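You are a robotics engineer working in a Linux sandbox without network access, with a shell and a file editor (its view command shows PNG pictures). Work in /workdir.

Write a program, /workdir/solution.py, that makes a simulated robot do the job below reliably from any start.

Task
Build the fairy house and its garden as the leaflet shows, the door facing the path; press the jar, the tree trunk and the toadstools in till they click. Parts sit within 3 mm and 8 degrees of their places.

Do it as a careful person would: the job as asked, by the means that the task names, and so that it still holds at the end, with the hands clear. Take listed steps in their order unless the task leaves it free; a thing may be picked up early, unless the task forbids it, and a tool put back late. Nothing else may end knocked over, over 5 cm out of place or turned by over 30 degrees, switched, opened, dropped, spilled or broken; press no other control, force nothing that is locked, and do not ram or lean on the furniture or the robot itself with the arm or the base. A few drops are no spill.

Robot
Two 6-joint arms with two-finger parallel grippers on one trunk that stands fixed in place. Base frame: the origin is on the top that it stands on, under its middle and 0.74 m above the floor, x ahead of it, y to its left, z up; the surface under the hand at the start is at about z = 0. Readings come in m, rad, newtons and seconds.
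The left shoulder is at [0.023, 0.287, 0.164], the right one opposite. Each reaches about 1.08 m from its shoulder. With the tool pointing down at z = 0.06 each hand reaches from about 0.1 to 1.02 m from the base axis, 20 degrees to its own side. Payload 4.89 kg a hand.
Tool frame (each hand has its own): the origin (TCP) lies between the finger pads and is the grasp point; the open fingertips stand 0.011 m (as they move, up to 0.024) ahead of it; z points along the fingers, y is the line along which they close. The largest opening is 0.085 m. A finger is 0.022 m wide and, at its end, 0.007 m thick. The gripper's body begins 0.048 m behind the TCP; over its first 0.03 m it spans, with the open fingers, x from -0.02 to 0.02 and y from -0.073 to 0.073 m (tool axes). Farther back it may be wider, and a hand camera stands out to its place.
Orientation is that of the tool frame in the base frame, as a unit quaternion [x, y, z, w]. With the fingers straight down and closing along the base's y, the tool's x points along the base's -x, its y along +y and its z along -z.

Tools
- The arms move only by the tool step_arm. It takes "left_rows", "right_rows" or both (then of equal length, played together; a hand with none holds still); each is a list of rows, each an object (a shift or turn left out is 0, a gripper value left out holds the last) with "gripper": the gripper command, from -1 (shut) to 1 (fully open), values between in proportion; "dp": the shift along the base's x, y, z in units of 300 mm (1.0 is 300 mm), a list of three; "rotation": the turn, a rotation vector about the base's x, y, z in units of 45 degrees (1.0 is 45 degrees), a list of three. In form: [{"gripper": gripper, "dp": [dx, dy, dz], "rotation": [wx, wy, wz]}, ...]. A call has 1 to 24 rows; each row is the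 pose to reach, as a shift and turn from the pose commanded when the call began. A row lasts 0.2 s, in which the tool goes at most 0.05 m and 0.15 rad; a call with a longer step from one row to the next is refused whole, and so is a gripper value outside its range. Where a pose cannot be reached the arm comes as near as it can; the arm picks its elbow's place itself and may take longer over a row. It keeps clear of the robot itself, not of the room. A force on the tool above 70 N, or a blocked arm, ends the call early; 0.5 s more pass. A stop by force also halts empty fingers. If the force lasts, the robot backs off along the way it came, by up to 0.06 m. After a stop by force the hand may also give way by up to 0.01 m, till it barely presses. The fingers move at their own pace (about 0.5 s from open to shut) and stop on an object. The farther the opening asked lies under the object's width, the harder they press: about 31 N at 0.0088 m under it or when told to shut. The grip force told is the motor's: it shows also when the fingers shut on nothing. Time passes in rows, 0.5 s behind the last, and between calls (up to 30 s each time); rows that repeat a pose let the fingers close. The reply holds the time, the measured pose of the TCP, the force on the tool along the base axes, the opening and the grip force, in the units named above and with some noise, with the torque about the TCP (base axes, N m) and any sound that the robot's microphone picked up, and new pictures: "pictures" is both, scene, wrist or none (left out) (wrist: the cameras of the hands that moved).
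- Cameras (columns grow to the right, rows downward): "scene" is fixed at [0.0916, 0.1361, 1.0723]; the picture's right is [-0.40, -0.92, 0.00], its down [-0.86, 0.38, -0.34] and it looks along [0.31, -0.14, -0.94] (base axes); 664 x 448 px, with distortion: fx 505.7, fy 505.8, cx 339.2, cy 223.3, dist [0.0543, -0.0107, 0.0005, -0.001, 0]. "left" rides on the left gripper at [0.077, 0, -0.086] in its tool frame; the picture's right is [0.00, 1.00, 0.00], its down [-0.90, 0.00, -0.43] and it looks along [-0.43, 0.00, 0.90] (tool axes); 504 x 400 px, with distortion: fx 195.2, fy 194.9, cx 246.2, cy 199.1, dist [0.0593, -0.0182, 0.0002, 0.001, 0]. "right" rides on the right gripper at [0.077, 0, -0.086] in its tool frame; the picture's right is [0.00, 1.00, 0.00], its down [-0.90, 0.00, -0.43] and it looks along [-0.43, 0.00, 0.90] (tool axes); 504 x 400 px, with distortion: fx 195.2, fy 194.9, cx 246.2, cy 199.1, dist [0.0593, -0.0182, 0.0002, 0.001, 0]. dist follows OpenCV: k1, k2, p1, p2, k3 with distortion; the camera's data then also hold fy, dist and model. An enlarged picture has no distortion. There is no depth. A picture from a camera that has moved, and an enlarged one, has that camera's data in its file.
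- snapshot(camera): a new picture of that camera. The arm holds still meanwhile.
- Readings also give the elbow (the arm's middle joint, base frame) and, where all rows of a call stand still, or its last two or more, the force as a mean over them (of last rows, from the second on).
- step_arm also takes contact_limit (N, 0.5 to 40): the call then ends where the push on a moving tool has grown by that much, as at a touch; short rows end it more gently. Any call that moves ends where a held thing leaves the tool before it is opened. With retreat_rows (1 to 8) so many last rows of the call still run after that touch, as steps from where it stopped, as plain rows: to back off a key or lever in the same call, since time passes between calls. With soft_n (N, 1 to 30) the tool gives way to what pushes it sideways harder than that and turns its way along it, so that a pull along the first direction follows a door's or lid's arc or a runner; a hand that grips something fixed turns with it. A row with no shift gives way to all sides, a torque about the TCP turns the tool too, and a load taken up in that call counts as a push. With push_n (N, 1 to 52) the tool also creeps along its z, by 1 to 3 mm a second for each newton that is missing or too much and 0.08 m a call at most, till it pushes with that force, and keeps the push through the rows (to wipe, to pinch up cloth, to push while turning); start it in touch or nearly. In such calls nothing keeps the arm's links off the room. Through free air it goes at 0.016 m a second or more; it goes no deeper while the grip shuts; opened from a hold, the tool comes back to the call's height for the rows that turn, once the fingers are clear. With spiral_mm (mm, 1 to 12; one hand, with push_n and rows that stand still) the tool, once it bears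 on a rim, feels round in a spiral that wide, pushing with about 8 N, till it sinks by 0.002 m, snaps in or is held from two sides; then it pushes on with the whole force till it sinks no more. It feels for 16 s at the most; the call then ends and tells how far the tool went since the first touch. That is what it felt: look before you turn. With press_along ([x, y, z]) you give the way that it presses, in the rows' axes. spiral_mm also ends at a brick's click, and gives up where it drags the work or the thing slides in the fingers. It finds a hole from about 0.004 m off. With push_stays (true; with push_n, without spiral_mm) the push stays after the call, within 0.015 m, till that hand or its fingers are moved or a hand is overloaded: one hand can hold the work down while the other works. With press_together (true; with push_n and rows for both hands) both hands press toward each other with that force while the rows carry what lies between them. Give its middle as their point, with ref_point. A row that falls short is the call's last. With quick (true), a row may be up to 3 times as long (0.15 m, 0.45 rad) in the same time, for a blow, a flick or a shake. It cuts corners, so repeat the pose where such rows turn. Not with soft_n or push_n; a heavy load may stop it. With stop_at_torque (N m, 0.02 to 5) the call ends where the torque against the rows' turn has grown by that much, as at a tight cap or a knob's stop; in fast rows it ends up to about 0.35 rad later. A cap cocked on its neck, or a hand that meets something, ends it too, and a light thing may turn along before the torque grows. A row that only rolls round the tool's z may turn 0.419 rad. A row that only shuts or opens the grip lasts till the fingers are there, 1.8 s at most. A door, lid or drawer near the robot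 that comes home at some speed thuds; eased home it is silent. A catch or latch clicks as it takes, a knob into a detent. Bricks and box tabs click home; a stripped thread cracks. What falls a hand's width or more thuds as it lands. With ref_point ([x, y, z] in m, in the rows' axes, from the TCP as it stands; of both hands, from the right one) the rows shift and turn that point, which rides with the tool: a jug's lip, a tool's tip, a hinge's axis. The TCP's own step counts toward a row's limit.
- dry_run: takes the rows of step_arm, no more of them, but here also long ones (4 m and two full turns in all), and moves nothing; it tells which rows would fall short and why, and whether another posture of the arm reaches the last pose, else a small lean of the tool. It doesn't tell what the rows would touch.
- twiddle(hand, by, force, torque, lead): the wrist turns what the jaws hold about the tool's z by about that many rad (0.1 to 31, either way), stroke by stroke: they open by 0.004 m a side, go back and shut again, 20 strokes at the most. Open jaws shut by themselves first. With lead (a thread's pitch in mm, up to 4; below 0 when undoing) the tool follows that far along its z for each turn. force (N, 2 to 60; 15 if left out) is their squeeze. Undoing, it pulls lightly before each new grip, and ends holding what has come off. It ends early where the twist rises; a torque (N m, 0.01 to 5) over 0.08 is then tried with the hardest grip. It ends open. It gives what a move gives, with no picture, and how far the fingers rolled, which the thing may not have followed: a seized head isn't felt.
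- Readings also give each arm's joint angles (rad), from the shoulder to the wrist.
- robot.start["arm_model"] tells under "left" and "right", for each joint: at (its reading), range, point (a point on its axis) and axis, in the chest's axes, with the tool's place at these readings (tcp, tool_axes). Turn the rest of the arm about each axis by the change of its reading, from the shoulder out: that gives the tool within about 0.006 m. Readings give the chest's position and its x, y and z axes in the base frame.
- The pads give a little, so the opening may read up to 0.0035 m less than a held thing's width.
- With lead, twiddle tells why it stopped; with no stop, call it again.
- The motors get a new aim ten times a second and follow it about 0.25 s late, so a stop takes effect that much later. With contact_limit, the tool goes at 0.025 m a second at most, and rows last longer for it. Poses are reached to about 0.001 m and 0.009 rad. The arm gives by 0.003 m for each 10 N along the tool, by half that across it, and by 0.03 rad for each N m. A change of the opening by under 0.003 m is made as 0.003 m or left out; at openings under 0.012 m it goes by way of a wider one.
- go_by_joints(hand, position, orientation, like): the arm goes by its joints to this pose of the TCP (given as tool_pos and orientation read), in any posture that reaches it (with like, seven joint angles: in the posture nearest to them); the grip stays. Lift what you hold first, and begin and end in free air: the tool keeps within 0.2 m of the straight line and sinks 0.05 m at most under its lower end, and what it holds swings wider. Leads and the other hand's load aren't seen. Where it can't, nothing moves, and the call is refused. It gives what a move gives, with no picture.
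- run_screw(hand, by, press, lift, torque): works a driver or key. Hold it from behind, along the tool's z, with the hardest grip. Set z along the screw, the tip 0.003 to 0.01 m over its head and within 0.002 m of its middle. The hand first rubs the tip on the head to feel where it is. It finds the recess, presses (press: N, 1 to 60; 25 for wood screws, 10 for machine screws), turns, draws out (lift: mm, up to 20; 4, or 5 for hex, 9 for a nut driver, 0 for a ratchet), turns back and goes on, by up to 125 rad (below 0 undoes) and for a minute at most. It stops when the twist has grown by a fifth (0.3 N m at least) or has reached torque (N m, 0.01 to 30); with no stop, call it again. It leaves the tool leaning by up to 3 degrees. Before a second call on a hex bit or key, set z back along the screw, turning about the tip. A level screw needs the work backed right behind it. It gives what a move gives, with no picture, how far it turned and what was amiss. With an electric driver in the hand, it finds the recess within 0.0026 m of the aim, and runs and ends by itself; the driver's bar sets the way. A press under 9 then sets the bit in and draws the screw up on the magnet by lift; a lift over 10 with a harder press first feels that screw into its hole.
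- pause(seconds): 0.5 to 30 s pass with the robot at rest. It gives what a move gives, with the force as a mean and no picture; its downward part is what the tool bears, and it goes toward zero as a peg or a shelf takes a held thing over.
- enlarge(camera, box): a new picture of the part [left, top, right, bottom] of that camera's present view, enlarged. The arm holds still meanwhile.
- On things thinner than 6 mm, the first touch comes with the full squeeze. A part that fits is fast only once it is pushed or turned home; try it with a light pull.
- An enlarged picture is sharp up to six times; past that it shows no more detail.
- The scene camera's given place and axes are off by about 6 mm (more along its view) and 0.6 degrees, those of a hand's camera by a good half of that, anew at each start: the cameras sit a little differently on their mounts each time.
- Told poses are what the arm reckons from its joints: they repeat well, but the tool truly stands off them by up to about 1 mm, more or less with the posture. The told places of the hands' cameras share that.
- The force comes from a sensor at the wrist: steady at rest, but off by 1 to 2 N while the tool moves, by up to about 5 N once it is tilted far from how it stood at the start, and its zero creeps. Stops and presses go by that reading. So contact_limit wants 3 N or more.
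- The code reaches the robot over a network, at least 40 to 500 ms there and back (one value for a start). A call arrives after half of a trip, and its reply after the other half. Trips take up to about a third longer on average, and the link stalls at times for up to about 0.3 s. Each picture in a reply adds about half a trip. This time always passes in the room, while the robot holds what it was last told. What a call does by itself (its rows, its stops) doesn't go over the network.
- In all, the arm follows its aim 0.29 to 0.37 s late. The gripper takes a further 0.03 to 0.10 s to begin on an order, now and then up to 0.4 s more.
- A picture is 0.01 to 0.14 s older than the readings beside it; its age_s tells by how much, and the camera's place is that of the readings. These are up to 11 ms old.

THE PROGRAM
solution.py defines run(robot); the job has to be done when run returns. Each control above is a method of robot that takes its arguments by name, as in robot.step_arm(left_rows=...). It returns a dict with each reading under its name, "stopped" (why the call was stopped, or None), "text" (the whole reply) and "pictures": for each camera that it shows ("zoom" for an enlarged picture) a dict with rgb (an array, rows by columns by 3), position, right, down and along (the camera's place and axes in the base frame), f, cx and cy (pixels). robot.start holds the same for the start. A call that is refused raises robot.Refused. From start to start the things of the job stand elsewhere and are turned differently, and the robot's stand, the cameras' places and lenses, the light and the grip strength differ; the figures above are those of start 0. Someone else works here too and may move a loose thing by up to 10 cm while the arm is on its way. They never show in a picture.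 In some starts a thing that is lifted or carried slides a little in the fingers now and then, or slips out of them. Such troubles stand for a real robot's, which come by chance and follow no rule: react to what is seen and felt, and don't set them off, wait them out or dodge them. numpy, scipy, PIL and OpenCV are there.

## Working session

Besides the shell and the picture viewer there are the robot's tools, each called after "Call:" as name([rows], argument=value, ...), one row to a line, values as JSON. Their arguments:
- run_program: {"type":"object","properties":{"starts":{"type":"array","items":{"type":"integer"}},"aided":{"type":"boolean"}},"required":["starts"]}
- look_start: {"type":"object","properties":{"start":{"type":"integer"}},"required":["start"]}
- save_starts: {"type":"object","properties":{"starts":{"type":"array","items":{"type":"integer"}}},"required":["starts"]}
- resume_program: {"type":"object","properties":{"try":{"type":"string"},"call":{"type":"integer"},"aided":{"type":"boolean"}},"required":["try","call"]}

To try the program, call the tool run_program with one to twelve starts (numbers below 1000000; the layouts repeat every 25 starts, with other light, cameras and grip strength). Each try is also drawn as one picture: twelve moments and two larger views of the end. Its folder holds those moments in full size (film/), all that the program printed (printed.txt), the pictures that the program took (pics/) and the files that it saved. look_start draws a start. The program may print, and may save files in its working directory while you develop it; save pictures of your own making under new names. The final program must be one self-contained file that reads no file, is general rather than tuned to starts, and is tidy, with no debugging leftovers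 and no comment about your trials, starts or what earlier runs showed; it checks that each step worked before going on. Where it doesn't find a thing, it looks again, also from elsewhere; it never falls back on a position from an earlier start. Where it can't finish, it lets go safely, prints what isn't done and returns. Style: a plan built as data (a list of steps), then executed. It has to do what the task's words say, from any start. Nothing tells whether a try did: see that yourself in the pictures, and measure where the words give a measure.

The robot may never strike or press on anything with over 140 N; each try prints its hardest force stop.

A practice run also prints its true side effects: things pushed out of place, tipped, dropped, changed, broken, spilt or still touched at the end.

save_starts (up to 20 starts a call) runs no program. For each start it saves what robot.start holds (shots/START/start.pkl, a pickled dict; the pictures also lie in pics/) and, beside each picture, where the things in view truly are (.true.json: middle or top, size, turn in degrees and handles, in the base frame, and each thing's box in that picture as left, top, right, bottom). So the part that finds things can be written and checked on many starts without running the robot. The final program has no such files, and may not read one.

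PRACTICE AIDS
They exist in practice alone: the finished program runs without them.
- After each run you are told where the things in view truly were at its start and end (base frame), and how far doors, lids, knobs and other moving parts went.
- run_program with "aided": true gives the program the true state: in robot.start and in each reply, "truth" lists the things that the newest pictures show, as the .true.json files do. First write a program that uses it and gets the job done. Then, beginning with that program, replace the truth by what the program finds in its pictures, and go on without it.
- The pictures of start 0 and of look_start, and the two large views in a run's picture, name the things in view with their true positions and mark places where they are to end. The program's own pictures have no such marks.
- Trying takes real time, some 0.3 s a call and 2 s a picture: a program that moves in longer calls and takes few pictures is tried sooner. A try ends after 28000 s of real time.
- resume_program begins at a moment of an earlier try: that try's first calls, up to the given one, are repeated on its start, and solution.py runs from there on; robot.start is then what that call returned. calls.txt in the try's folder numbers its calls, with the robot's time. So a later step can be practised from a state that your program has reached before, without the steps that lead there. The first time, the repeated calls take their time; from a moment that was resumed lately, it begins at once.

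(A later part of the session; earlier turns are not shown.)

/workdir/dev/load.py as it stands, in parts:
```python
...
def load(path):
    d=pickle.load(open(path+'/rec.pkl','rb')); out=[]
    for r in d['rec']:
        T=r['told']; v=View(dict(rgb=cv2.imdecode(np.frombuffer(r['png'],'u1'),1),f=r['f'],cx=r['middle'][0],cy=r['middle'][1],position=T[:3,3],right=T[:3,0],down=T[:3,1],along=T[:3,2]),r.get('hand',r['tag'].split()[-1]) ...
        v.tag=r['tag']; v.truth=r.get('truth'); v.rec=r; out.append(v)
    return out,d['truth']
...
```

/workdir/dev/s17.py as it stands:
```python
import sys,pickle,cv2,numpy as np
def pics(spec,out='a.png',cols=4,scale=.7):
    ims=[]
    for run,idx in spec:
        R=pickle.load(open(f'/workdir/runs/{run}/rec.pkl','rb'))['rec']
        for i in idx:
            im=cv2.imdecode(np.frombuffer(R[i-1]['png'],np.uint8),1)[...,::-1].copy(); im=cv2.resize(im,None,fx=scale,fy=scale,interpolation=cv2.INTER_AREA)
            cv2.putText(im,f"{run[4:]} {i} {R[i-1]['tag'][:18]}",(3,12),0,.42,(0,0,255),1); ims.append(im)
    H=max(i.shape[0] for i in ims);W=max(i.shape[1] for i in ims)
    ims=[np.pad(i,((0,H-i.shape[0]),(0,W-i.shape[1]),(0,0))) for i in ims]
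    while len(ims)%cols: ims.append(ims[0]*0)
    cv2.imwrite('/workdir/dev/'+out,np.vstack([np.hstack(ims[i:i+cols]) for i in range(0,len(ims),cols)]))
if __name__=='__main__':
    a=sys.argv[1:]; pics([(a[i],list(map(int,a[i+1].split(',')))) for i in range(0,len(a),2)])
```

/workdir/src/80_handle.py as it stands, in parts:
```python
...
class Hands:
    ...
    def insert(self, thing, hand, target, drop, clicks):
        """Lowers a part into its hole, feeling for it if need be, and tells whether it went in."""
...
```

```bash
cd /workdir; cat runs/028_start66/log.txt | cut -c1-170; grep -v hunch runs/028_start102/log.txt | awk '/BUILT back red/{f=1} f{print}' | cut -c1-185 | head -42
```

```text
  17.2     hunch slab 0.88 [276.8, 1.2, 16.0] tilt 0 dir -173 yaw -92
  17.2     hunch leaflet 0.37 [495.9, 63.2, 132.5] tilt 0 dir 53 yaw -78
  17.2   ! calibrate there is no free way for the arm
  17.2   ! map_the_table there is no free way for the arm
  17.2   ! find_slab there is no free way for the arm
  17.2   ! map_the_table there is no free way for the arm
  17.2   ! find_slab there is no free way for the arm
  17.2   ! map_the_table there is no free way for the arm
 476.6 BUILT back red toadstool [-0.0, 0.2, 1.0] 0.0 cpu 125
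 487.6 examine tree trunk pic 65 0.67 [329.5, 195.3, 42.7] tilt 0 dir -29 yaw -3 True | err [-0.5, 0.3, -0.3] true tilt 0 yaw 90.0
 487.6 PLAN tree trunk #271 left cost 0.1 w 14 open 28/28 lean 0/0 to [398.5, 87.0, 46.5] tilt 0 dir -52 yaw -15 SEAT
 496.1 track tree trunk pic 66 sup 0.94 moved [0.1, -0.0, 0.0] | err [-0.3, 0.3, -0.3] true tilt 0 yaw 90.0
 501.7   lower short -0.2
 502.8   holding 14.3 38 N
 506.3 in_hand tree trunk pic 67 sup 0.98 foot moved [0.3, 0.5, 0.3] rot 0 belief | err [-0.3, -0.4, -0.1]  seen | err [0.0, 0.1, 0.2] true tilt 0 yaw 78.0
 506.3 track slab pic 68 sup 0.85 moved [0.0, 0.0, 0.0] | err [-0.5, 0.9, -0.0] true tilt 0 yaw -90.0
 510.5    #283 {'contact_limit': 4.5} [397.8, 87.4, 77.5] [-0.9, -0.8, -1.7] 0.0143  in row 10 (left hand): touch; the commanded pose now lies on the row's line, as far along as []
 510.5   lower short 7.9
 515.4   press 9 6.9: 77.5 78.2/-1,0,5 76.4/-1,-0,6 75.6/-0,-1,8 75.0/-1,0,11 75.6/1,-1,-0 drift [0.3, -0.3]
 520.4   press 40 8.0: 75.6 75.9/-1,0,6 75.2/-1,0,10 74.3/-1,-1,13 70.6/1,0,10 SNAP 70.6/1,-1,-2 drift [0.7, -0.6]
 530.3 examine tree trunk pic 70 0.73 [398.8, 86.3, 47.1] tilt 0 dir 40 yaw -23 True | err [-0.2, -0.7, 0.1] true tilt 1 yaw 77.0
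 530.3 BUILT tree trunk [0.4, -0.7, 0.6] 0.0 cpu 131
 536.5 examine tree crown pic 72 0.83 [265.0, 323.0, 37.5] tilt 0 dir -169 yaw -7 True | err [-0.0, 0.0, 0.5] true tilt 0 yaw 90.0
 536.5 PLAN tree crown #304 left cost 0.2 w 43 open 57/57 lean 7/8 to [398.5, 87.0, 81.0] tilt 0 dir -52 yaw -30 SEAT
 540.9 track tree crown pic 73 sup 0.76 moved [-0.3, 0.5, 0.0] | err [-0.4, 0.5, 0.5] true tilt 0 yaw 90.0
 545.9   lower short 0.7
 547.7   holding 40.9 37 N
 552.1 in_hand tree crown pic 74 sup 0.58 foot moved [4.9, -4.5, 4.7] rot 15 belief | err [-2.4, 0.8, -4.4]  seen | err [-0.9, -0.3, -0.3] true tilt 0 yaw 63.0
 553.8 track tree trunk pic 75 sup 0.00 moved [0.0, 0.0, 0.0] | err [-0.2, -0.7, 0.1] true tilt 1 yaw 77.0
 557.0    #317 {'contact_limit': 4.5} [401.2, 83.2, 113.9] [0.0, -1.1, 1.4] 0.0409  in row 6 (left hand): touch; the commanded pose now lies on the row's line, as far along as  []
 557.0   lower short 22.1
 559.9   press 9 21.1: 113.9 113.8/-0,-1,6 113.7/-0,-1,11 113.8/-0,-1,1 drift [0.4, -0.3]
 566.9    #321 {'push_n': 9.0, 'spiral_mm': 4} [403.9, 80.5, 105.1] [0.0, -0.4, 1.3] 0.0409  in row 5 (left hand): it sank and bears again, or is held from two sides; the commanded pose
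 571.8   press 17 12.3: 105.1 105.1/-0,-0,6 104.5/0,-1,13 104.1/0,-0,16 103.3/0,-1,18 103.3/1,-1,2 drift [1.4, -1.1]
 573.4    #327 {} [404.7, 80.0, 133.7] [0.0, -0.8, 0.1] 0.0409  ['heard: pop']
 574.6 in_hand tree crown pic 76 sup 0.58 foot moved [0.9, -0.6, 0.7] rot 3 belief | err [-0.6, 0.2, -0.4]  seen | err [-0.5, 0.5, 0.3] true tilt 14 yaw 63.0
 576.1 track tree trunk pic 77 sup 0.00 moved [0.0, 0.0, 0.0] | err [-20.2, 22.3, 18.1] true tilt 93 yaw 21.0
 581.0   lower short -0.4
 589.4 examine tree crown pic 79 0.02 None True 
 605.8 examine tree crown pic 84 0.56 [354.9, 100.1, 43.4] tilt 89 dir 0 yaw 90 True | err [-1.1, -0.9, 0.4] true tilt 90 yaw 90.0
 605.8 PLAN tree crown #351 left cost 3.2 w 43 open 57/57 lean 36/52 to [398.5, 87.0, 81.0] tilt 0 dir -52 yaw 75 SEAT
 612.2 track tree crown pic 85 sup 0.82 moved [1.1, 0.9, -0.0] | err [0.0, -0.0, 0.4] true tilt 90 yaw 90.0
 617.6   lower short -0.1
 619.5   holding 42.8 38 N
 627.3 in_hand tree crown pic 86 sup 0.80 foot moved [-0.2, 0.4, -0.7] rot 2 belief | err [-0.5, -0.0, 1.3]  seen | err [-0.0, 0.3, 0.6] true tilt 178 yaw 91.0
 627.3   ! track the tree trunk is not where it was
 640.0    #369 {'contact_limit': 4.5} [366.9, 101.0, 58.9] [0.5, -0.9, 1.5] 0.0412  in row 17 (left hand): touch; the commanded pose now lies on the row's line, as far along as []
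 640.0   lower short 2.0
 643.3   ! transfer the tree trunk is not where it was
 659.7 check_slab sup 0.90 [343.6, 0.8, 16.0] tilt 0 dir -42 yaw -90 | err [-1.4, 0.8, -0.0] true tilt 0 yaw -90.0
```

```bash
cd /workdir; head -12 runs/028_start66/calls.txt | cut -c1-250; ls runs/028_start66/film runs/028_start66/pics; python3 - <<'E'
import pickle,json,glob,numpy as np
for s in (15,16,14,1,2,0):
    d=pickle.load(open(f'shots/{s}/start.pkl','rb')); T=json.load(open(glob.glob(f'shots/{s}/**/*scene*.true.json',recursive=True)[0]))
    T=T if isinstance(T,list) else T.get('things',T)
    print(s,np.round(d['left_tool_pos'],3),np.round(d['right_tool_pos'],3),[(t['centre'],t['yaw']) for t in T if 'leaflet' in t['name']])
E
cd dev; python3 s17.py 028_start66 1,2 028_start102 73,74,75,76,77,78
```

```text
1 3.6 s step_arm
2 5.9 s step_arm
3 7.5 s step_arm
4 8.8 s step_arm
5 10.1 s step_arm
6 13.9 s step_arm
7 14.2 s enlarge
8 17.2 s step_arm
9 17.5 s enlarge
runs/028_start66/film:
00_0s.png
01_0s.png
02_6s.png
03_6s.png
04_6s.png
05_6s.png
06_14s.png
07_14s.png
08_14s.png
09_14s.png
10_18s.png
11_18s.png

runs/028_start66/pics:
000_left.json
000_left.png
000_right.json
000_right.png
000_scene.json
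000_scene.png
009_zoom.json
009_zoom.png
011_zoom.json
011_zoom.png
15 [0.38  0.081 0.339] [ 0.4   -0.256  0.352] []
16 [0.545 0.133 0.25 ] [ 0.42  -0.222  0.334] []
14 [0.418 0.224 0.303] [ 0.466 -0.091  0.295] []
1 [0.555 0.387 0.278] [ 0.386 -0.046  0.329] []
2 [0.557 0.062 0.279] [ 0.467 -0.401  0.272] []
0 [0.542 0.145 0.275] [ 0.579 -0.353  0.275] []
```

View /workdir/dev/a.png

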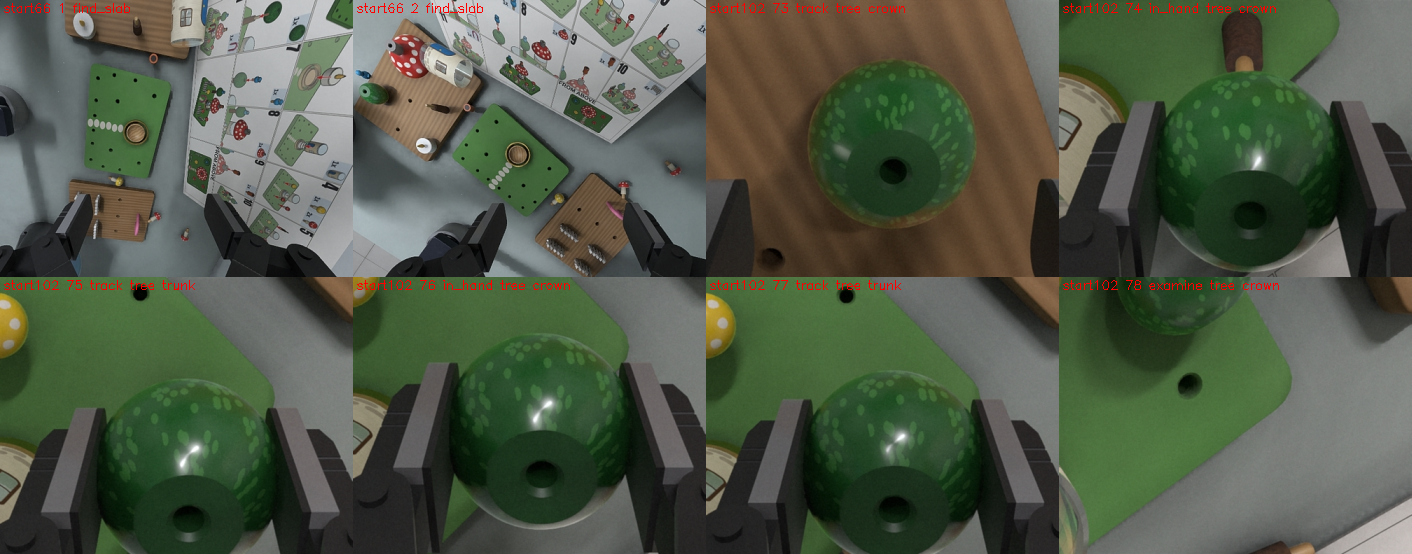

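View /workdir/runs/028_start66/film.png

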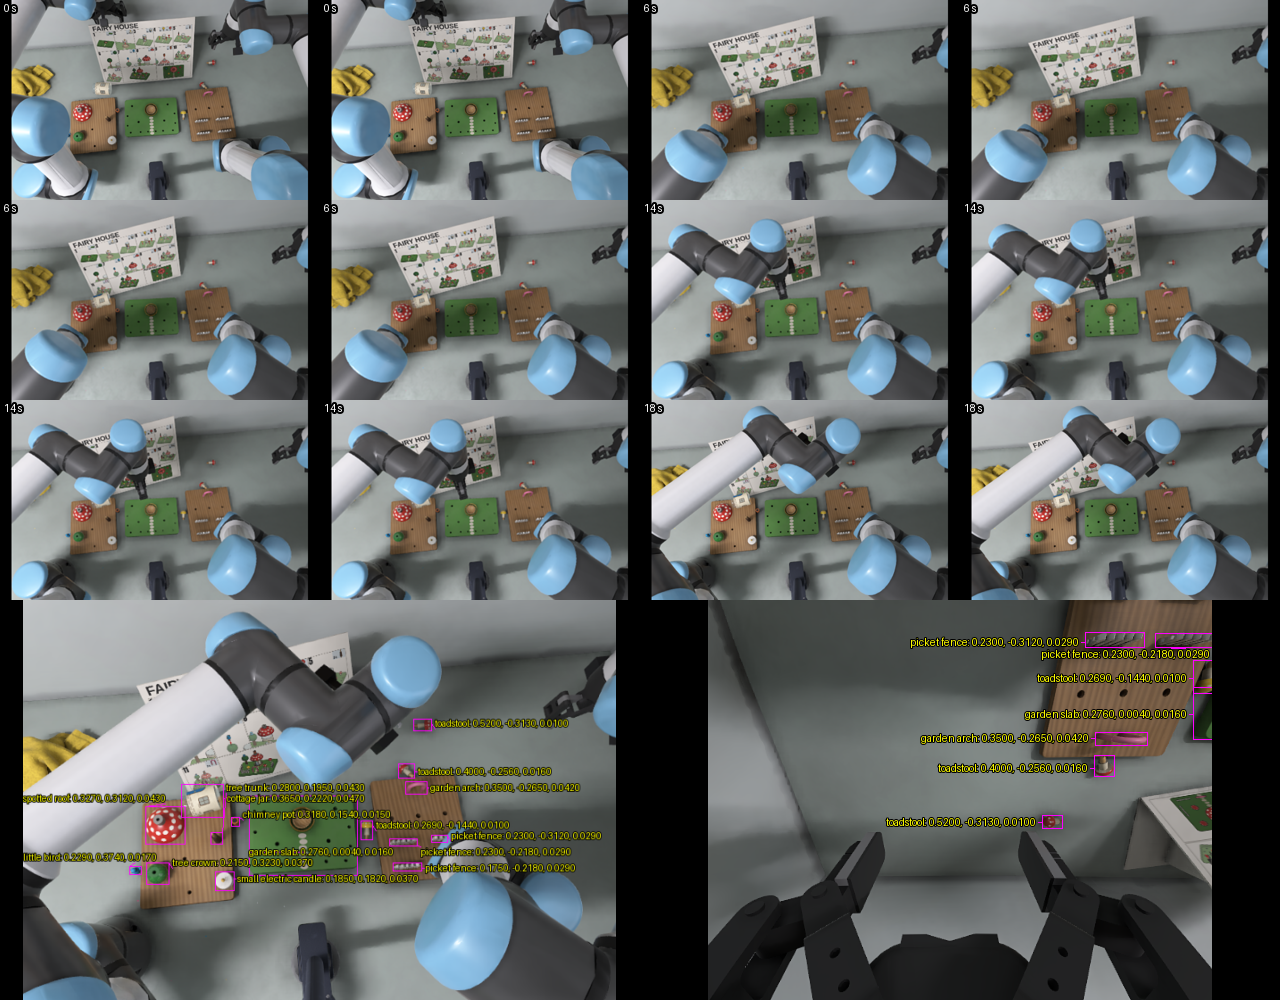

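Call:
save_starts(starts=[66,41,40])

```text
shots/66: start.pkl, pics/000_scene.true.json, pics/000_right.true.json, pics/000_left.true.json
shots/41: start.pkl, pics/000_scene.true.json, pics/000_right.true.json, pics/000_left.true.json
shots/40: start.pkl, pics/000_scene.true.json, pics/000_right.true.json, pics/000_left.true.json
```

```bash
cd /workdir; python3 - <<'E'
import pickle,json,glob,numpy as np,cv2,sys
sys.path.insert(0,'.')
for s in (66,41,16,40):
    d=pickle.load(open(f'shots/{s}/start.pkl','rb'))
    L=[(t['centre'],t['yaw']) for f in glob.glob(f'shots/{s}/**/*.true.json',recursive=True) for t in json.load(open(f)) if 'leaflet' in t['name']]
    print(s,np.round(d['left_tool_pos'],3),np.round(d['left_orientation'],2),np.round(d['right_tool_pos'],3),L)
ims=[cv2.imread(f) for f in ('runs/028_start66/film/00_0s.png','runs/028_start66/film/02_6s.png','runs/026_start40/film/00_0s.png',sorted(glob.glob('runs/026_start40/film/*'))[1])]
print(sorted(glob.glob('runs/026_start40/film/*'))[1])
ims=[cv2.resize(i,(600,405)) for i in ims]
cv2.imwrite('dev/a.png',np.vstack([np.hstack(ims[:2]),np.hstack(ims[2:])]))
E
grep -h "mapped leaflet" runs/027_start65/log.txt runs/027_start90/log.txt runs/024_start41/log.txt; grep -l "mapped leaflet" runs/0*_start{15,16}/log.txt | xargs grep "mapped leaflet"
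```

```text
  90.2 mapped leaflet [521.1, 36.9, 132.5] tilt 0 dir 13 yaw -86
 104.1 mapped leaflet [521.7, 36.2, 132.5] tilt 0 dir 15 yaw -87
  99.5 mapped leaflet [525.5, 0.7, 132.5] tilt 0 dir -15 yaw -90Traceback (most recent call last):
  File "<stdin>", line 5, in <module>
TypeError: string indices must be integers, not 'str'
grep: runs/0*_start16/log.txt: No such file or directory
```

View /workdir/dev/a.png

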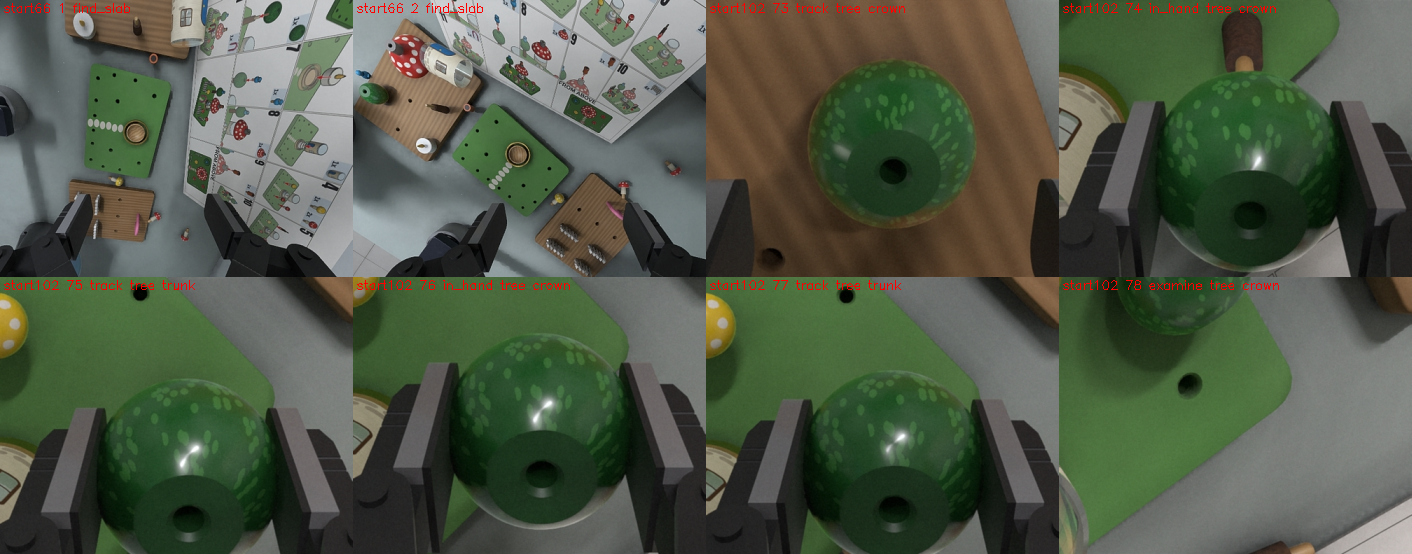

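```bash
cd /workdir; ls; wc -l src/*; cat src/30_room.py src/40_motion.py
```

```text
__pycache__
build.sh
dev
pics
runs
shots
solution.py
src
start0
    87 src/00_head.py
   171 src/10_shapes.py
   121 src/20_arm.py
   174 src/30_room.py
   169 src/40_motion.py
    33 src/45_colour.py
   115 src/50_view.py
   126 src/55_fit.py
   194 src/60_search.py
    62 src/65_label.py
   206 src/70_find.py
   233 src/75_grasp.py
   191 src/80_handle.py
   146 src/90_plan.py
  2028 total
# ---------------------------------------------------------------- what the arms must keep clear of

CELL, MAP_CORNER, MAP_SIZE = 0.002, np.array([-0.3, -0.9]), (600, 950)
NEAREST_WALL, WALL_BEHIND_LEAFLET, SIDE_WALL = 0.685, 0.225, -0.69
SHELF_DEPTH, SHELF_HEIGHT = 0.235, 0.585
ABOVE_LEAFLET, ABOVE_PARTS, PERCH = 0.28, 0.115, 0.075
CAMERA_POLE = np.array([(x, 0.0, z, 0.06) for x in (-0.03, 0.02) for z in np.arange(0, 1.0, 0.06)])
FINGER_ROOM, UNDER_FINGERS = (0.002, 0.004, 0.006, 0.010), 0.0005
SPARE = 0.006                                   # the arm stays only where it has this much more room than it needs
UNDERSIDE = np.array([direction(a, lean) for a in range(0, 360, 45) for lean in (90, 135)] + [-UP])


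class Relief:
    """A height map of the given things.  Whatever stays above it can also rise straight up."""

    def __init__(self, things):
        self.heights = np.zeros(MAP_SIZE, np.float32)
        self.grown = {0: self.heights}
        for thing in things:
            for piece in thing.pieces:
                if piece.faces is None:
                    self.add(piece, thing.pose)

    def add(self, piece, pose):
        corners = (moved(pose, piece.points)[:, :2] - MAP_CORNER) / CELL
        low = np.clip(np.floor(corners.min(axis=0)), 0, MAP_SIZE).astype(int)
        high = np.clip(np.ceil(corners.max(axis=0)) + 1, 0, MAP_SIZE).astype(int)
        window = slice(low[0], high[0]), slice(low[1], high[1])
        planes = piece.planes @ inv(pose)
        room = -(np.moveaxis(np.mgrid[window], 0, -1) * CELL + MAP_CORNER) @ planes[:, :2].T - planes[:, 3]
        upper = planes[:, 2] > 1e-6
        top = (room[..., upper] / planes[upper, 2]).min(axis=-1)
        bottom = (room[..., ~upper] / np.minimum(planes[~upper, 2], -1e-6)).max(axis=-1)
        self.heights[window] = np.maximum(self.heights[window], np.where(bottom <= top, top, 0))

    def at(self, points, margin=0.0):
        """The greatest height within a margin of each point."""
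        cells = round(margin / CELL)
        if cells not in self.grown:
            disc = np.hypot(*np.mgrid[-cells:cells + 1, -cells:cells + 1]) <= cells + 0.45
            self.grown[cells] = cv2.dilate(self.heights, disc.astype(np.uint8))
        index = np.clip(np.rint((points[..., :2] - MAP_CORNER) / CELL).astype(int), 0, np.subtract(MAP_SIZE, 1))
        return self.grown[cells][index[..., 0], index[..., 1]]

    def below(self, points, margin, height):
        """Whether each set of points keeps a margin to the sides and a height above everything."""
        return (points[..., 2] >= self.at(points, margin) + height).all(axis=-1)


class Room:
    """The things whose places are known, the walls, and the robot itself."""

    def __init__(self, things):
        self.things = {thing.name: thing for thing in things}
        self.parts = [thing for thing in things if thing.kind not in SUPPORTS]
        self.slab, self.leaflet = self.things["slab"], self.things["leaflet"]
        self.held = None
        self.resting_arm = {}
        self.reliefs = {}
        self.random, self.whim = np.random.default_rng(0), 0.0

    def whims(self, count):
        """Chance costs that grow with each setback, so that a new attempt differs from the last."""
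        return self.whim * self.random.random(count)

    def known(self, but=None):
        return [thing for thing in self.things.values() if thing.pose is not None and thing is not but]

    def missing(self):
        return [part for part in self.parts if part.pose is None and part is not self.held]

    def neighbours(self, thing):
        """The loose parts that may be in the way of fingers that reach for a thing, the nearest first."""
        gaps = {part: norm(part.centre - thing.centre) - part.radius - thing.radius
                for part in self.known(thing) if part in self.parts and not part.built}
        return sorted((part for part in gaps if gaps[part] < 0.03), key=gaps.get)

    def relief_of(self, things):
        key = b"".join(thing.pose.tobytes() for thing in things)
        if key not in self.reliefs:
            self.reliefs = dict(list(self.reliefs.items())[-2:])
            self.reliefs[key] = Relief(things)
        return self.reliefs[key]

    def relief(self, but=None):
        return self.relief_of(self.known(but))

    def ground(self, place):
        """What a part at a place may rest on: the supports or, high up, what has been built."""
        perched = place[2] > PERCH
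        return self.relief_of([thing for thing in self.known() if thing.kind in SUPPORTS or thing.built and perched])

    def settled(self, thing, pose):
        """The pose of a lying part with a slight gap between it and the ground taken out."""
        points = moved(pose, thing.points)
        above = np.min(points[:, 2] - self.ground(points[0]).at(points))
        return shift(z=-above) @ pose if pose[2, 2] < 0.9 and abs(above) < 0.0022 else pose

    def reachable(self, hand, tools, spare=0.0):
        """Whether the arm can take each tool pose, clear of the robot, the walls, the shelf and the things."""
        joints = joints_for(hand, tools, 8 * spare)
        free = ~np.isnan(joints[:, 0])
        if free.any():
            body = posture(hand, joints[free])[1]
            wall = NEAREST_WALL if self.leaflet.pose is None else self.leaflet.pose[0, 3] + WALL_BEHIND_LEAFLET
            x, y, z, radius = np.moveaxis(np.hstack(body) + (0, 0, 0, spare), -1, 0)
            shelf = (x + radius > wall - SHELF_DEPTH) & (z + radius > SHELF_HEIGHT)
            good = ~(shelf | (x + radius > wall - 0.02) | (y - radius < SIDE_WALL)).any(axis=1)
            good &= apart(np.hstack([body.links, body.hand]), body.root) > 0.037 + spare
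            good &= apart(np.hstack(body[1:]), self.resting_arm[OTHER[hand]]) > 0.066 + spare
            good &= apart(np.hstack(body[1:]), CAMERA_POLE) > 0.034 + spare
            good &= apart(body.root, CAMERA_POLE) > 0.03 + spare
            low = np.hstack([body.elbow, body.links, body.heel])[:, :, None]
            under = (low[..., :3] + low[..., 3:] * UNDERSIDE).reshape(len(low), -1, 3)
            free[free] = good & self.relief().below(under, 0.018 + spare, 0.014 + spare)
        return free

    def finger_room(self, hand, tools, opening, but=None, spare=SPARE):
        """The sideways room that the fingers have in each tool pose; 0 where they cannot come down to it."""
        fingers, body, _ = gripper(round(opening, 3))
        relief = self.relief(but)
        free = ~np.isnan(joints_for(hand, tools)[:, 0])
        free[free] = relief.below(moved(tools[free], fingers), FINGER_ROOM[0], UNDER_FINGERS)
        free[free] = relief.below(moved(tools[free], body), 0.006, 0.005)
        for lift in (0, 0.04, 0.08):
            free[free] = self.reachable(hand, shift(z=lift) @ tools[free], spare)
        room = np.zeros(len(tools))
        points = moved(tools[free], fingers)
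        room[free] = np.max([margin * relief.below(points, margin, UNDER_FINGERS) for margin in FINGER_ROOM], axis=0)
        return room

    def aloft(self, hand, tools, opening, load=None, spare=0.0):
        """Whether the hand, with the points of what it carries, is well clear of everything in each pose."""
        points = moved(tools, np.vstack(gripper(round(opening, 3))[:2] + (() if load is None else (load,))))
        floor = ABOVE_LEAFLET if self.leaflet.pose is None else ABOVE_PARTS if self.missing() else 0
        free = self.relief().below(points, 0.016, 0.015) & (points[..., 2].min(axis=-1, initial=1) > floor)
        free[free] = self.reachable(hand, tools[free], spare)
        return free

    def hover(self, hand, tool, opening, load=None):
        """The lowest pose straight above a tool pose in which the hand is well clear of everything."""
        tools = np.array([shift(z=height) @ tool for height in np.arange(0.016, 0.3, 0.004)])
        for tool in tools[self.aloft(hand, tools, opening, load)]:
            return shift(z=0.002) @ tool
        raise Setback("there is no room for the hand above the place")

    def in_sight(self, hand, tools, target, radius):
        """Whether the arms leave the hand's camera a free view of a ball, from each of some reachable tool poses."""
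        along = np.linspace(0, 0.9, 10)[:, None]
        cone = target + along * ((tools @ CAMERA)[:, None, :3, 3] - target)
        cone = np.dstack([cone, np.broadcast_to(min(radius, 0.03) * (1 - along), (len(tools), 10, 1))])
        arm = np.hstack(posture(hand, joints_for(hand, tools))[1][:-1])
        return (apart(cone, arm) > 0) & (apart(cone, self.resting_arm[OTHER[hand]]) > 0)

    def free_spots(self, thing, count):
        """Level places, well apart, where the thing can be put down with the most room round it."""
        relief, middle = self.relief(thing), self.slab.centre
        spots = np.array(list(product(np.arange(0.18, self.leaflet.pose[0, 3], 0.015),
                                      middle[1] + np.arange(-0.36, 0.36, 0.015), [0.0])))
        spots[:, 2] = relief.at(spots)
        radii = np.arange(0.004, 0.11, 0.008)
        rises = relief.at(spots[:, None, None] + radii[:, None, None] * np.c_[circle(48), np.zeros(48)], 0.004)
        rises = rises - spots[:, 2, None, None]
        level = (np.abs(rises[:, radii < thing.radius + 0.01]) < 0.001).all(axis=(1, 2)) & (spots[:, 2] < 0.025)
        level &= from_shoulders(spots) > CRAMPED
        crowding = np.clip(rises.max(axis=2) / 0.03, 0, 1) @ (0.004 / radii)
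        cost = 3 * crowding + 2 * norm(spots - thing.centre, axis=1) + 2 * norm(spots - middle, axis=1)
        chosen = []
        for spot in spots[level][np.argsort(cost[level])]:
            if len(chosen) < count and all(norm(spot - other) > 0.05 for other in [thing.centre, *chosen]):
                chosen.append(spot)
        return chosen


# ---------------------------------------------------------------- moving the arms

PARKED = {"left": shift(0.38, 0.58, 0.27) @ tool_facing(0), "right": shift(0.38, -0.52, 0.27) @ tool_facing(0)}
ROW_SHIFT, ROW_TURN, ROWS_A_CALL = 0.04, 0.135, 20
TOUCH = 4.5                 # newtons
GIVE = 0.0003               # how far the arm gives under a push along the tool, per newton


def line(start, end, step=ROW_SHIFT):
    """Evenly spaced poses after `start`, up to `end`."""
    offset, spin = gap(start, end)
    count = int(max(1, np.ceil(norm(offset) / step), np.ceil(norm(spin) / ROW_TURN)))
    return between(start, end, np.arange(1, count + 1) / count)


def swing(hand, start, end):
    """Poses after `start`, up to `end`, for an even motion of the joints, if both are within reach."""
    first, last = joints_for(hand, np.array([start, end]))
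    if np.isnan(first + last).any():
        return line(start, end)

    def poses(count):
        return posture(hand, np.linspace(first, last, count + 1))[0]

    trial = poses(12)
    longest = max(max(norm(offset) / ROW_SHIFT, norm(spin) / ROW_TURN) for offset, spin in map(gap, trial, trial[1:]))
    return poses(int(np.ceil(max(12 * longest, np.abs(last - first).max() / 0.2, 1))))[1:]


def raised(pose, height):
    return shift(z=max(0.0, height - pose[2, 3])) @ pose


class Arms:
    """Moves one arm at a time while the other is parked."""

    def __init__(self, robot, room):
        self.robot, self.room = robot, room
        self.reading = robot.start
        self.active, self.stops = None, []
        self.load = None                # points of the part in the active hand, in the tool's frame
        self.idle_force = np.zeros(3)
        self.clicks = 0
        for hand, pose in PARKED.items():
            room.resting_arm[hand] = np.hstack(posture(hand, joints_for(hand, pose[None]))[1])[0]

    def tool(self, hand):
        pose = shift(*self.reading[hand + "_tool_pos"])
        pose[:3, :3] = Rotation.from_quat(self.reading[hand + "_orientation"]).as_matrix()
        return pose

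    def opening(self, hand):
        return float(np.clip(self.reading[hand + "_width"], 0, WIDEST))

    def above(self, hand, pose):
        return self.tool(hand)[2, 3] - pose[2, 3]

    def send(self, hand, rows, **options):
        """Runs one call, and tells why it was stopped, if it was.  After a pop, no part counts as clicked in."""
        try:
            self.reading = self.robot.step_arm(**{hand + "_rows": rows}, **options)
        except self.robot.Refused as refusal:
            raise Setback(f"the robot refused a move ({refusal})") from refusal
        heard = "".join(said for said in self.reading["text"].splitlines() if said.startswith("heard"))
        self.clicks += "snap" in heard or "click" in heard
        for part in self.room.parts if "pop" in heard else ():
            part.clicked = False
        return self.reading["stopped"]

    def run(self, hand, poses, **options):
        """Goes through some poses, and tells why the arm stopped on the way, if it did."""
        for part in np.array_split(poses, int(np.ceil(len(poses) / ROWS_A_CALL))):
            rows = [{"dp": list(offset / 0.3), "rotation": list(spin / (np.pi / 4))}
                    for offset, spin in (gap(self.tool(hand), pose) for pose in part)]
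            if stopped := self.send(hand, rows + rows[-1:], **options):
                return stopped
            if norm(gap(self.tool(hand), part[-1])[0]) > 0.008:
                raise Setback("the arm fell short of its aim")
        return None

    def follow(self, hand, poses):
        """Moves through free air."""
        if stopped := self.run(hand, poses):
            raise Setback(stopped)

    def straight(self, hand, pose, step=ROW_SHIFT):
        self.follow(hand, line(self.tool(hand), pose, step))

    def lower(self, hand, pose):
        """Goes down to a pose until something is touched, slowly at the end; gives the height still to go."""
        self.idle_force = np.array(self.reading[hand + "_force"])
        near = shift(z=min(0.014, self.above(hand, pose))) @ pose
        self.run(hand, np.r_[line(self.tool(hand), near, 0.005), line(near, pose, 0.002)], contact_limit=TOUCH)
        return self.above(hand, pose)

    def press(self, hand, force, travel):
        """Presses straight down, step by step, up to a force or a travel; after a click only lightly."""
        start, aim, clicks = self.tool(hand)[:3, 3], np.zeros(3), self.clicks
        for _ in range(20):
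            felt, gone = self.reading[hand + "_force"] - self.idle_force, self.tool(hand)[:3, 3] - start
            lacking = (force if self.clicks == clicks else min(force, 2 * TOUCH)) - felt[2]
            if lacking < 0 or -gone[2] > travel:
                break
            step = np.r_[np.clip((GIVE * felt[:2] - gone[:2]) / 2, -MM, MM), -min(GIVE * lacking + MM, 0.0025)]
            aim = aim + step
            if self.send(hand, [{"dp": list(step / 0.3)}]):
                return
        self.send(hand, [{"dp": list((self.tool(hand)[:3, 3] - start - aim) / 0.3)}])

    def feel_for_hole(self, hand):
        self.send(hand, [{}] * 5, push_n=2 * TOUCH, press_along=[0, 0, -1], spiral_mm=4)

    def grip(self, hand, opening):
        if abs(opening - self.opening(hand)) > 0.002:
            self.send(hand, [{"gripper": float(np.clip(2 * opening / WIDEST - 1, -1, 1))}])

    def route(self, hand, start, end):
        """The lowest free way: straight up, across, straight down.  None if there is none."""
        for height in np.arange(min(start[2, 3], end[2, 3]), 0.46, 0.025):
            a, b = raised(start, height), raised(end, height)
            if not self.room.reachable(hand, np.r_[line(start, a), line(end, b)]).all():
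                continue
            for across in (line(a, b), swing(hand, a, b)):
                finely = np.concatenate([[a]] + [line(p, q, 0.014) for p, q in zip([a, *across], across)])
                if self.room.aloft(hand, finely, self.opening(hand), self.load if hand == self.active else None).all():
                    legs = [(start, line(start, a)), (a, across), (b, line(b, end))]
                    return [poses for first, poses in legs if not np.allclose(first, poses[-1], atol=3e-4)]
        return None

    def way(self, hand, start, end):
        """A route, if need be by way of the middle of the arm's reach."""
        if (legs := self.route(hand, start, end)) is not None:
            return legs
        for x, height in product((0.38, 0.3), (0.26, 0.32)):
            middle = MIRROR[hand] @ shift(x, -0.16, height) @ tool_facing(0) @ MIRROR[hand]
            halves = self.route(hand, start, middle), self.route(hand, middle, end)
            if None not in halves:
                return halves[0] + halves[1]
        return None

    def take(self, hand):
        if self.active not in (None, hand):
            self.park()
        self.active = hand

    def go(self, hand, end):
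        """Moves to a pose; out of a corner the arm first goes back by its last few stops."""
        self.take(hand)
        here, legs = self.tool(hand), []
        for stop in [here, *self.stops[:4]]:
            if (back := self.route(hand, here, stop)) is not None:
                here, legs = stop, legs + back
                if (onward := self.way(hand, here, end)) is not None:
                    self.stops.insert(0, end)
                    for poses in legs + onward:
                        self.follow(hand, poses)
                    return
        raise Setback("there is no free way for the arm")

    def park(self):
        if self.active:
            self.go(self.active, PARKED[self.active])
            self.active, self.stops = None, []

    def clear_the_table(self):
        for hand, parked in PARKED.items():
            self.straight(hand, parked)
```

```bash
cd /workdir; cat src/90_plan.py
```

```text
# ---------------------------------------------------------------- the plan

# A step: the part, its seat on the slab (millimetres, degrees), what it sits on, and whether it clicks in.
Step = namedtuple("Step", "name kind at height yaw host clicks", defaults=(0, "slab", False))
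PLAN = [
    Step("candle", "candle", RING, 28.5),
    Step("jar", "jar", RING, 22, clicks=True),
    Step("yellow toadstool", "yellow toadstool", STOOL_SEATS[0], 11, clicks=True),
    Step("front red toadstool", "red toadstool", STOOL_SEATS[1], 11, clicks=True),
    Step("back red toadstool", "red toadstool", STOOL_SEATS[2], 11, clicks=True),
    Step("tree trunk", "trunk", TRUNK_SEAT, 11, clicks=True),
    Step("tree crown", "crown", TRUNK_SEAT, 62, host="tree trunk"),
    Step("bird", "bird", TRUNK_SEAT, 89, host="tree crown"),
    Step("roof", "roof", RING, 92, host="jar"),
    Step("chimney pot", "pot", RING, 131, host="roof"),
    Step("left side fence", "fence", (-107, -14), 11, 90),
    Step("left front fence", "fence", (-72, -68), 11),
    Step("right front fence", "fence", (72, -68), 11),
    Step("right side fence", "fence", (107, -14), 11, 90),
    Step("arch", "arch", (0, -68), 11),
]
SAME_TURNS = {"jar": (0,), "bird": (0,), "fence": (0, 180), "arch": (0, 180)}
HIDDEN_AT_THE_END = ("candle", "jar", "trunk")
NEAR_ENOUGH, STRAIGHT_ENOUGH = 0.003, 8
STRICTNESS = (0.7,) * 5 + (1,) * 7                  # for each attempt at a step, the share of these that is accepted
TROUBLES = (Setback, ValueError, IndexError, cv2.error)


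class Builder:
    def __init__(self, robot):
        supports = [Thing(name, name.split()[-1]) for name in ("slab", "leaflet", "left board", "right board")]
        self.room = Room(supports + [Thing(step.name, step.kind) for step in PLAN])
        self.arms = Arms(robot, self.room)
        self.finder = Finder(Eyes(robot, self.arms))
        self.planner, self.hands = Planner(self.arms), Hands(self.finder)

    def seats(self, step):
        seat = self.room.slab.pose @ shift(*np.r_[step.at, step.height] * MM) @ turn("z", step.yaw)
        return [seat @ turn("z", yaw) for yaw in SAME_TURNS.get(step.kind, ANY_TURN)]

    def misfit(self, step):
        """The seat that suits a part's turn best, the shift of the part's middle from it, and the angle."""
        thing = self.room.things[step.name]
        turned, seat = min(((np.degrees(norm(gap(seat, thing.pose)[1])), seat) for seat in self.seats(step)),
                           key=lambda pair: pair[0])
        if step.kind not in SAME_TURNS or thing.clicked and not thing.facing_known:
            turned = angle(thing.pose[:3, 2], UP)
        elif not thing.facing_known:
            turned = 180
        return seat, thing.centre - moved(seat, thing.middle)[0], turned

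    def sits_well(self, step, strictness):
        _, offset, turned = self.misfit(step)
        return norm(offset) < strictness * NEAR_ENOUGH and turned < strictness * STRAIGHT_ENOUGH

    def advance(self, step, strictness):
        """Looks at a part and does the next thing that it needs; tells whether it was found in its seat."""
        thing = self.room.things[step.name]
        self.finder.locate(thing)
        if not self.sits_well(step, strictness) and norm(self.misfit(step)[1]) < 0.008:
            self.finder.check_slab()
        seat, offset, turned = self.misfit(step)
        over_its_hole = norm(offset[:2]) < 0.008 and turned < 25 and thing.radius * norm(thing.pose[:2, 2]) < 0.009
        in_its_hole = over_its_hole and abs(offset[2]) < 0.0015
        if self.sits_well(step, strictness) and thing.clicked == step.clicks:
            thing.built = True
        elif over_its_hole and step.clicks and (offset[2] > 0.0015 or not thing.clicked) and offset[2] < 0.009:
            self.hands.press_home(thing)
        elif in_its_hole and (move := self.planner.finishing_move(thing, thing.pose, [seat])):
            self.hands.adjust(thing, move)
        else:
            self.carry(step, thing)
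        return thing.built

    def carry(self, step, thing):
        """Takes a part to its seat or to a better place to start from, or else makes room round it."""
        thing.clicked, seats = False, self.seats(step)
        if move := self.planner.plan(thing, seats if thing.facing_known else self.planner.rests(thing, [np.eye(4)])):
            into_seat = norm(move.end[:3, 3] - seats[0][:3, 3]) < max(DROPS) + MM
            return self.hands.transfer(thing, move, step if into_seat else None)
        for other in self.room.neighbours(thing):
            if self.finder.examine(other) and (move := self.planner.aside(other)):
                return self.hands.transfer(other, move)
        return self.hands.shove(thing, *self.planner.shove(thing))

    def build(self, step):
        self.room.things[step.name].built, self.room.whim = False, 0.0
        for strictness in STRICTNESS:
            try:
                if self.advance(step, strictness):
                    return
            except TROUBLES as trouble:
                print(f"{step.name}: {trouble}; trying again")
                self.room.whim += 0.4
                self.recover(step)
        raise Setback(f"the {step.name} could not be put in its place")

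    def recover(self, step):
        """Gets the hand clear and checks what else may have moved."""
        thing = self.room.things[step.name]
        with suppress(*TROUBLES):
            self.hands.get_clear()
            self.arms.park()
            self.finder.check_slab()
            if thing.pose is not None:
                self.finder.look_round(thing.centre)

    def prepare(self):
        self.arms.clear_the_table()
        for attempts_left in (2, 1, 0):
            try:
                return self.finder.map_the_table()
            except TROUBLES:
                self.room.whim += 0.8
                if not attempts_left:
                    raise

    def loosened(self):
        """The steps whose parts may have popped out of their clicks, and have nothing on top yet."""
        built = [step for step in PLAN if self.room.things[step.name].built]
        return [step for step in built if step.clicks and not self.room.things[step.name].clicked
                and all(other.host != step.name for other in built)]

    def inspect(self):
        """The steps whose parts no longer seem to sit in their places."""
        views = self.finder.check_slab()
        parts = [(step, self.room.things[step.name]) for step in PLAN if step.kind not in HIDDEN_AT_THE_END]
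        return [step for step, part in parts if agreement(part, part.pose, views, self.room.known(part)) < LIKELY]


def run(robot):
    builder = Builder(robot)
    try:
        builder.prepare()
        for step in PLAN:
            builder.build(step)
            for earlier in builder.loosened():
                builder.build(earlier)
        for step in builder.inspect():
            builder.build(step)
        print("The fairy house and its garden are built.")
    except TROUBLES as trouble:
        print(f"Stopped: {trouble}. Not done:", ", ".join(part.name for part in builder.room.parts if not part.built))
    with suppress(*TROUBLES):
        builder.hands.get_clear()
        builder.arms.park()
```

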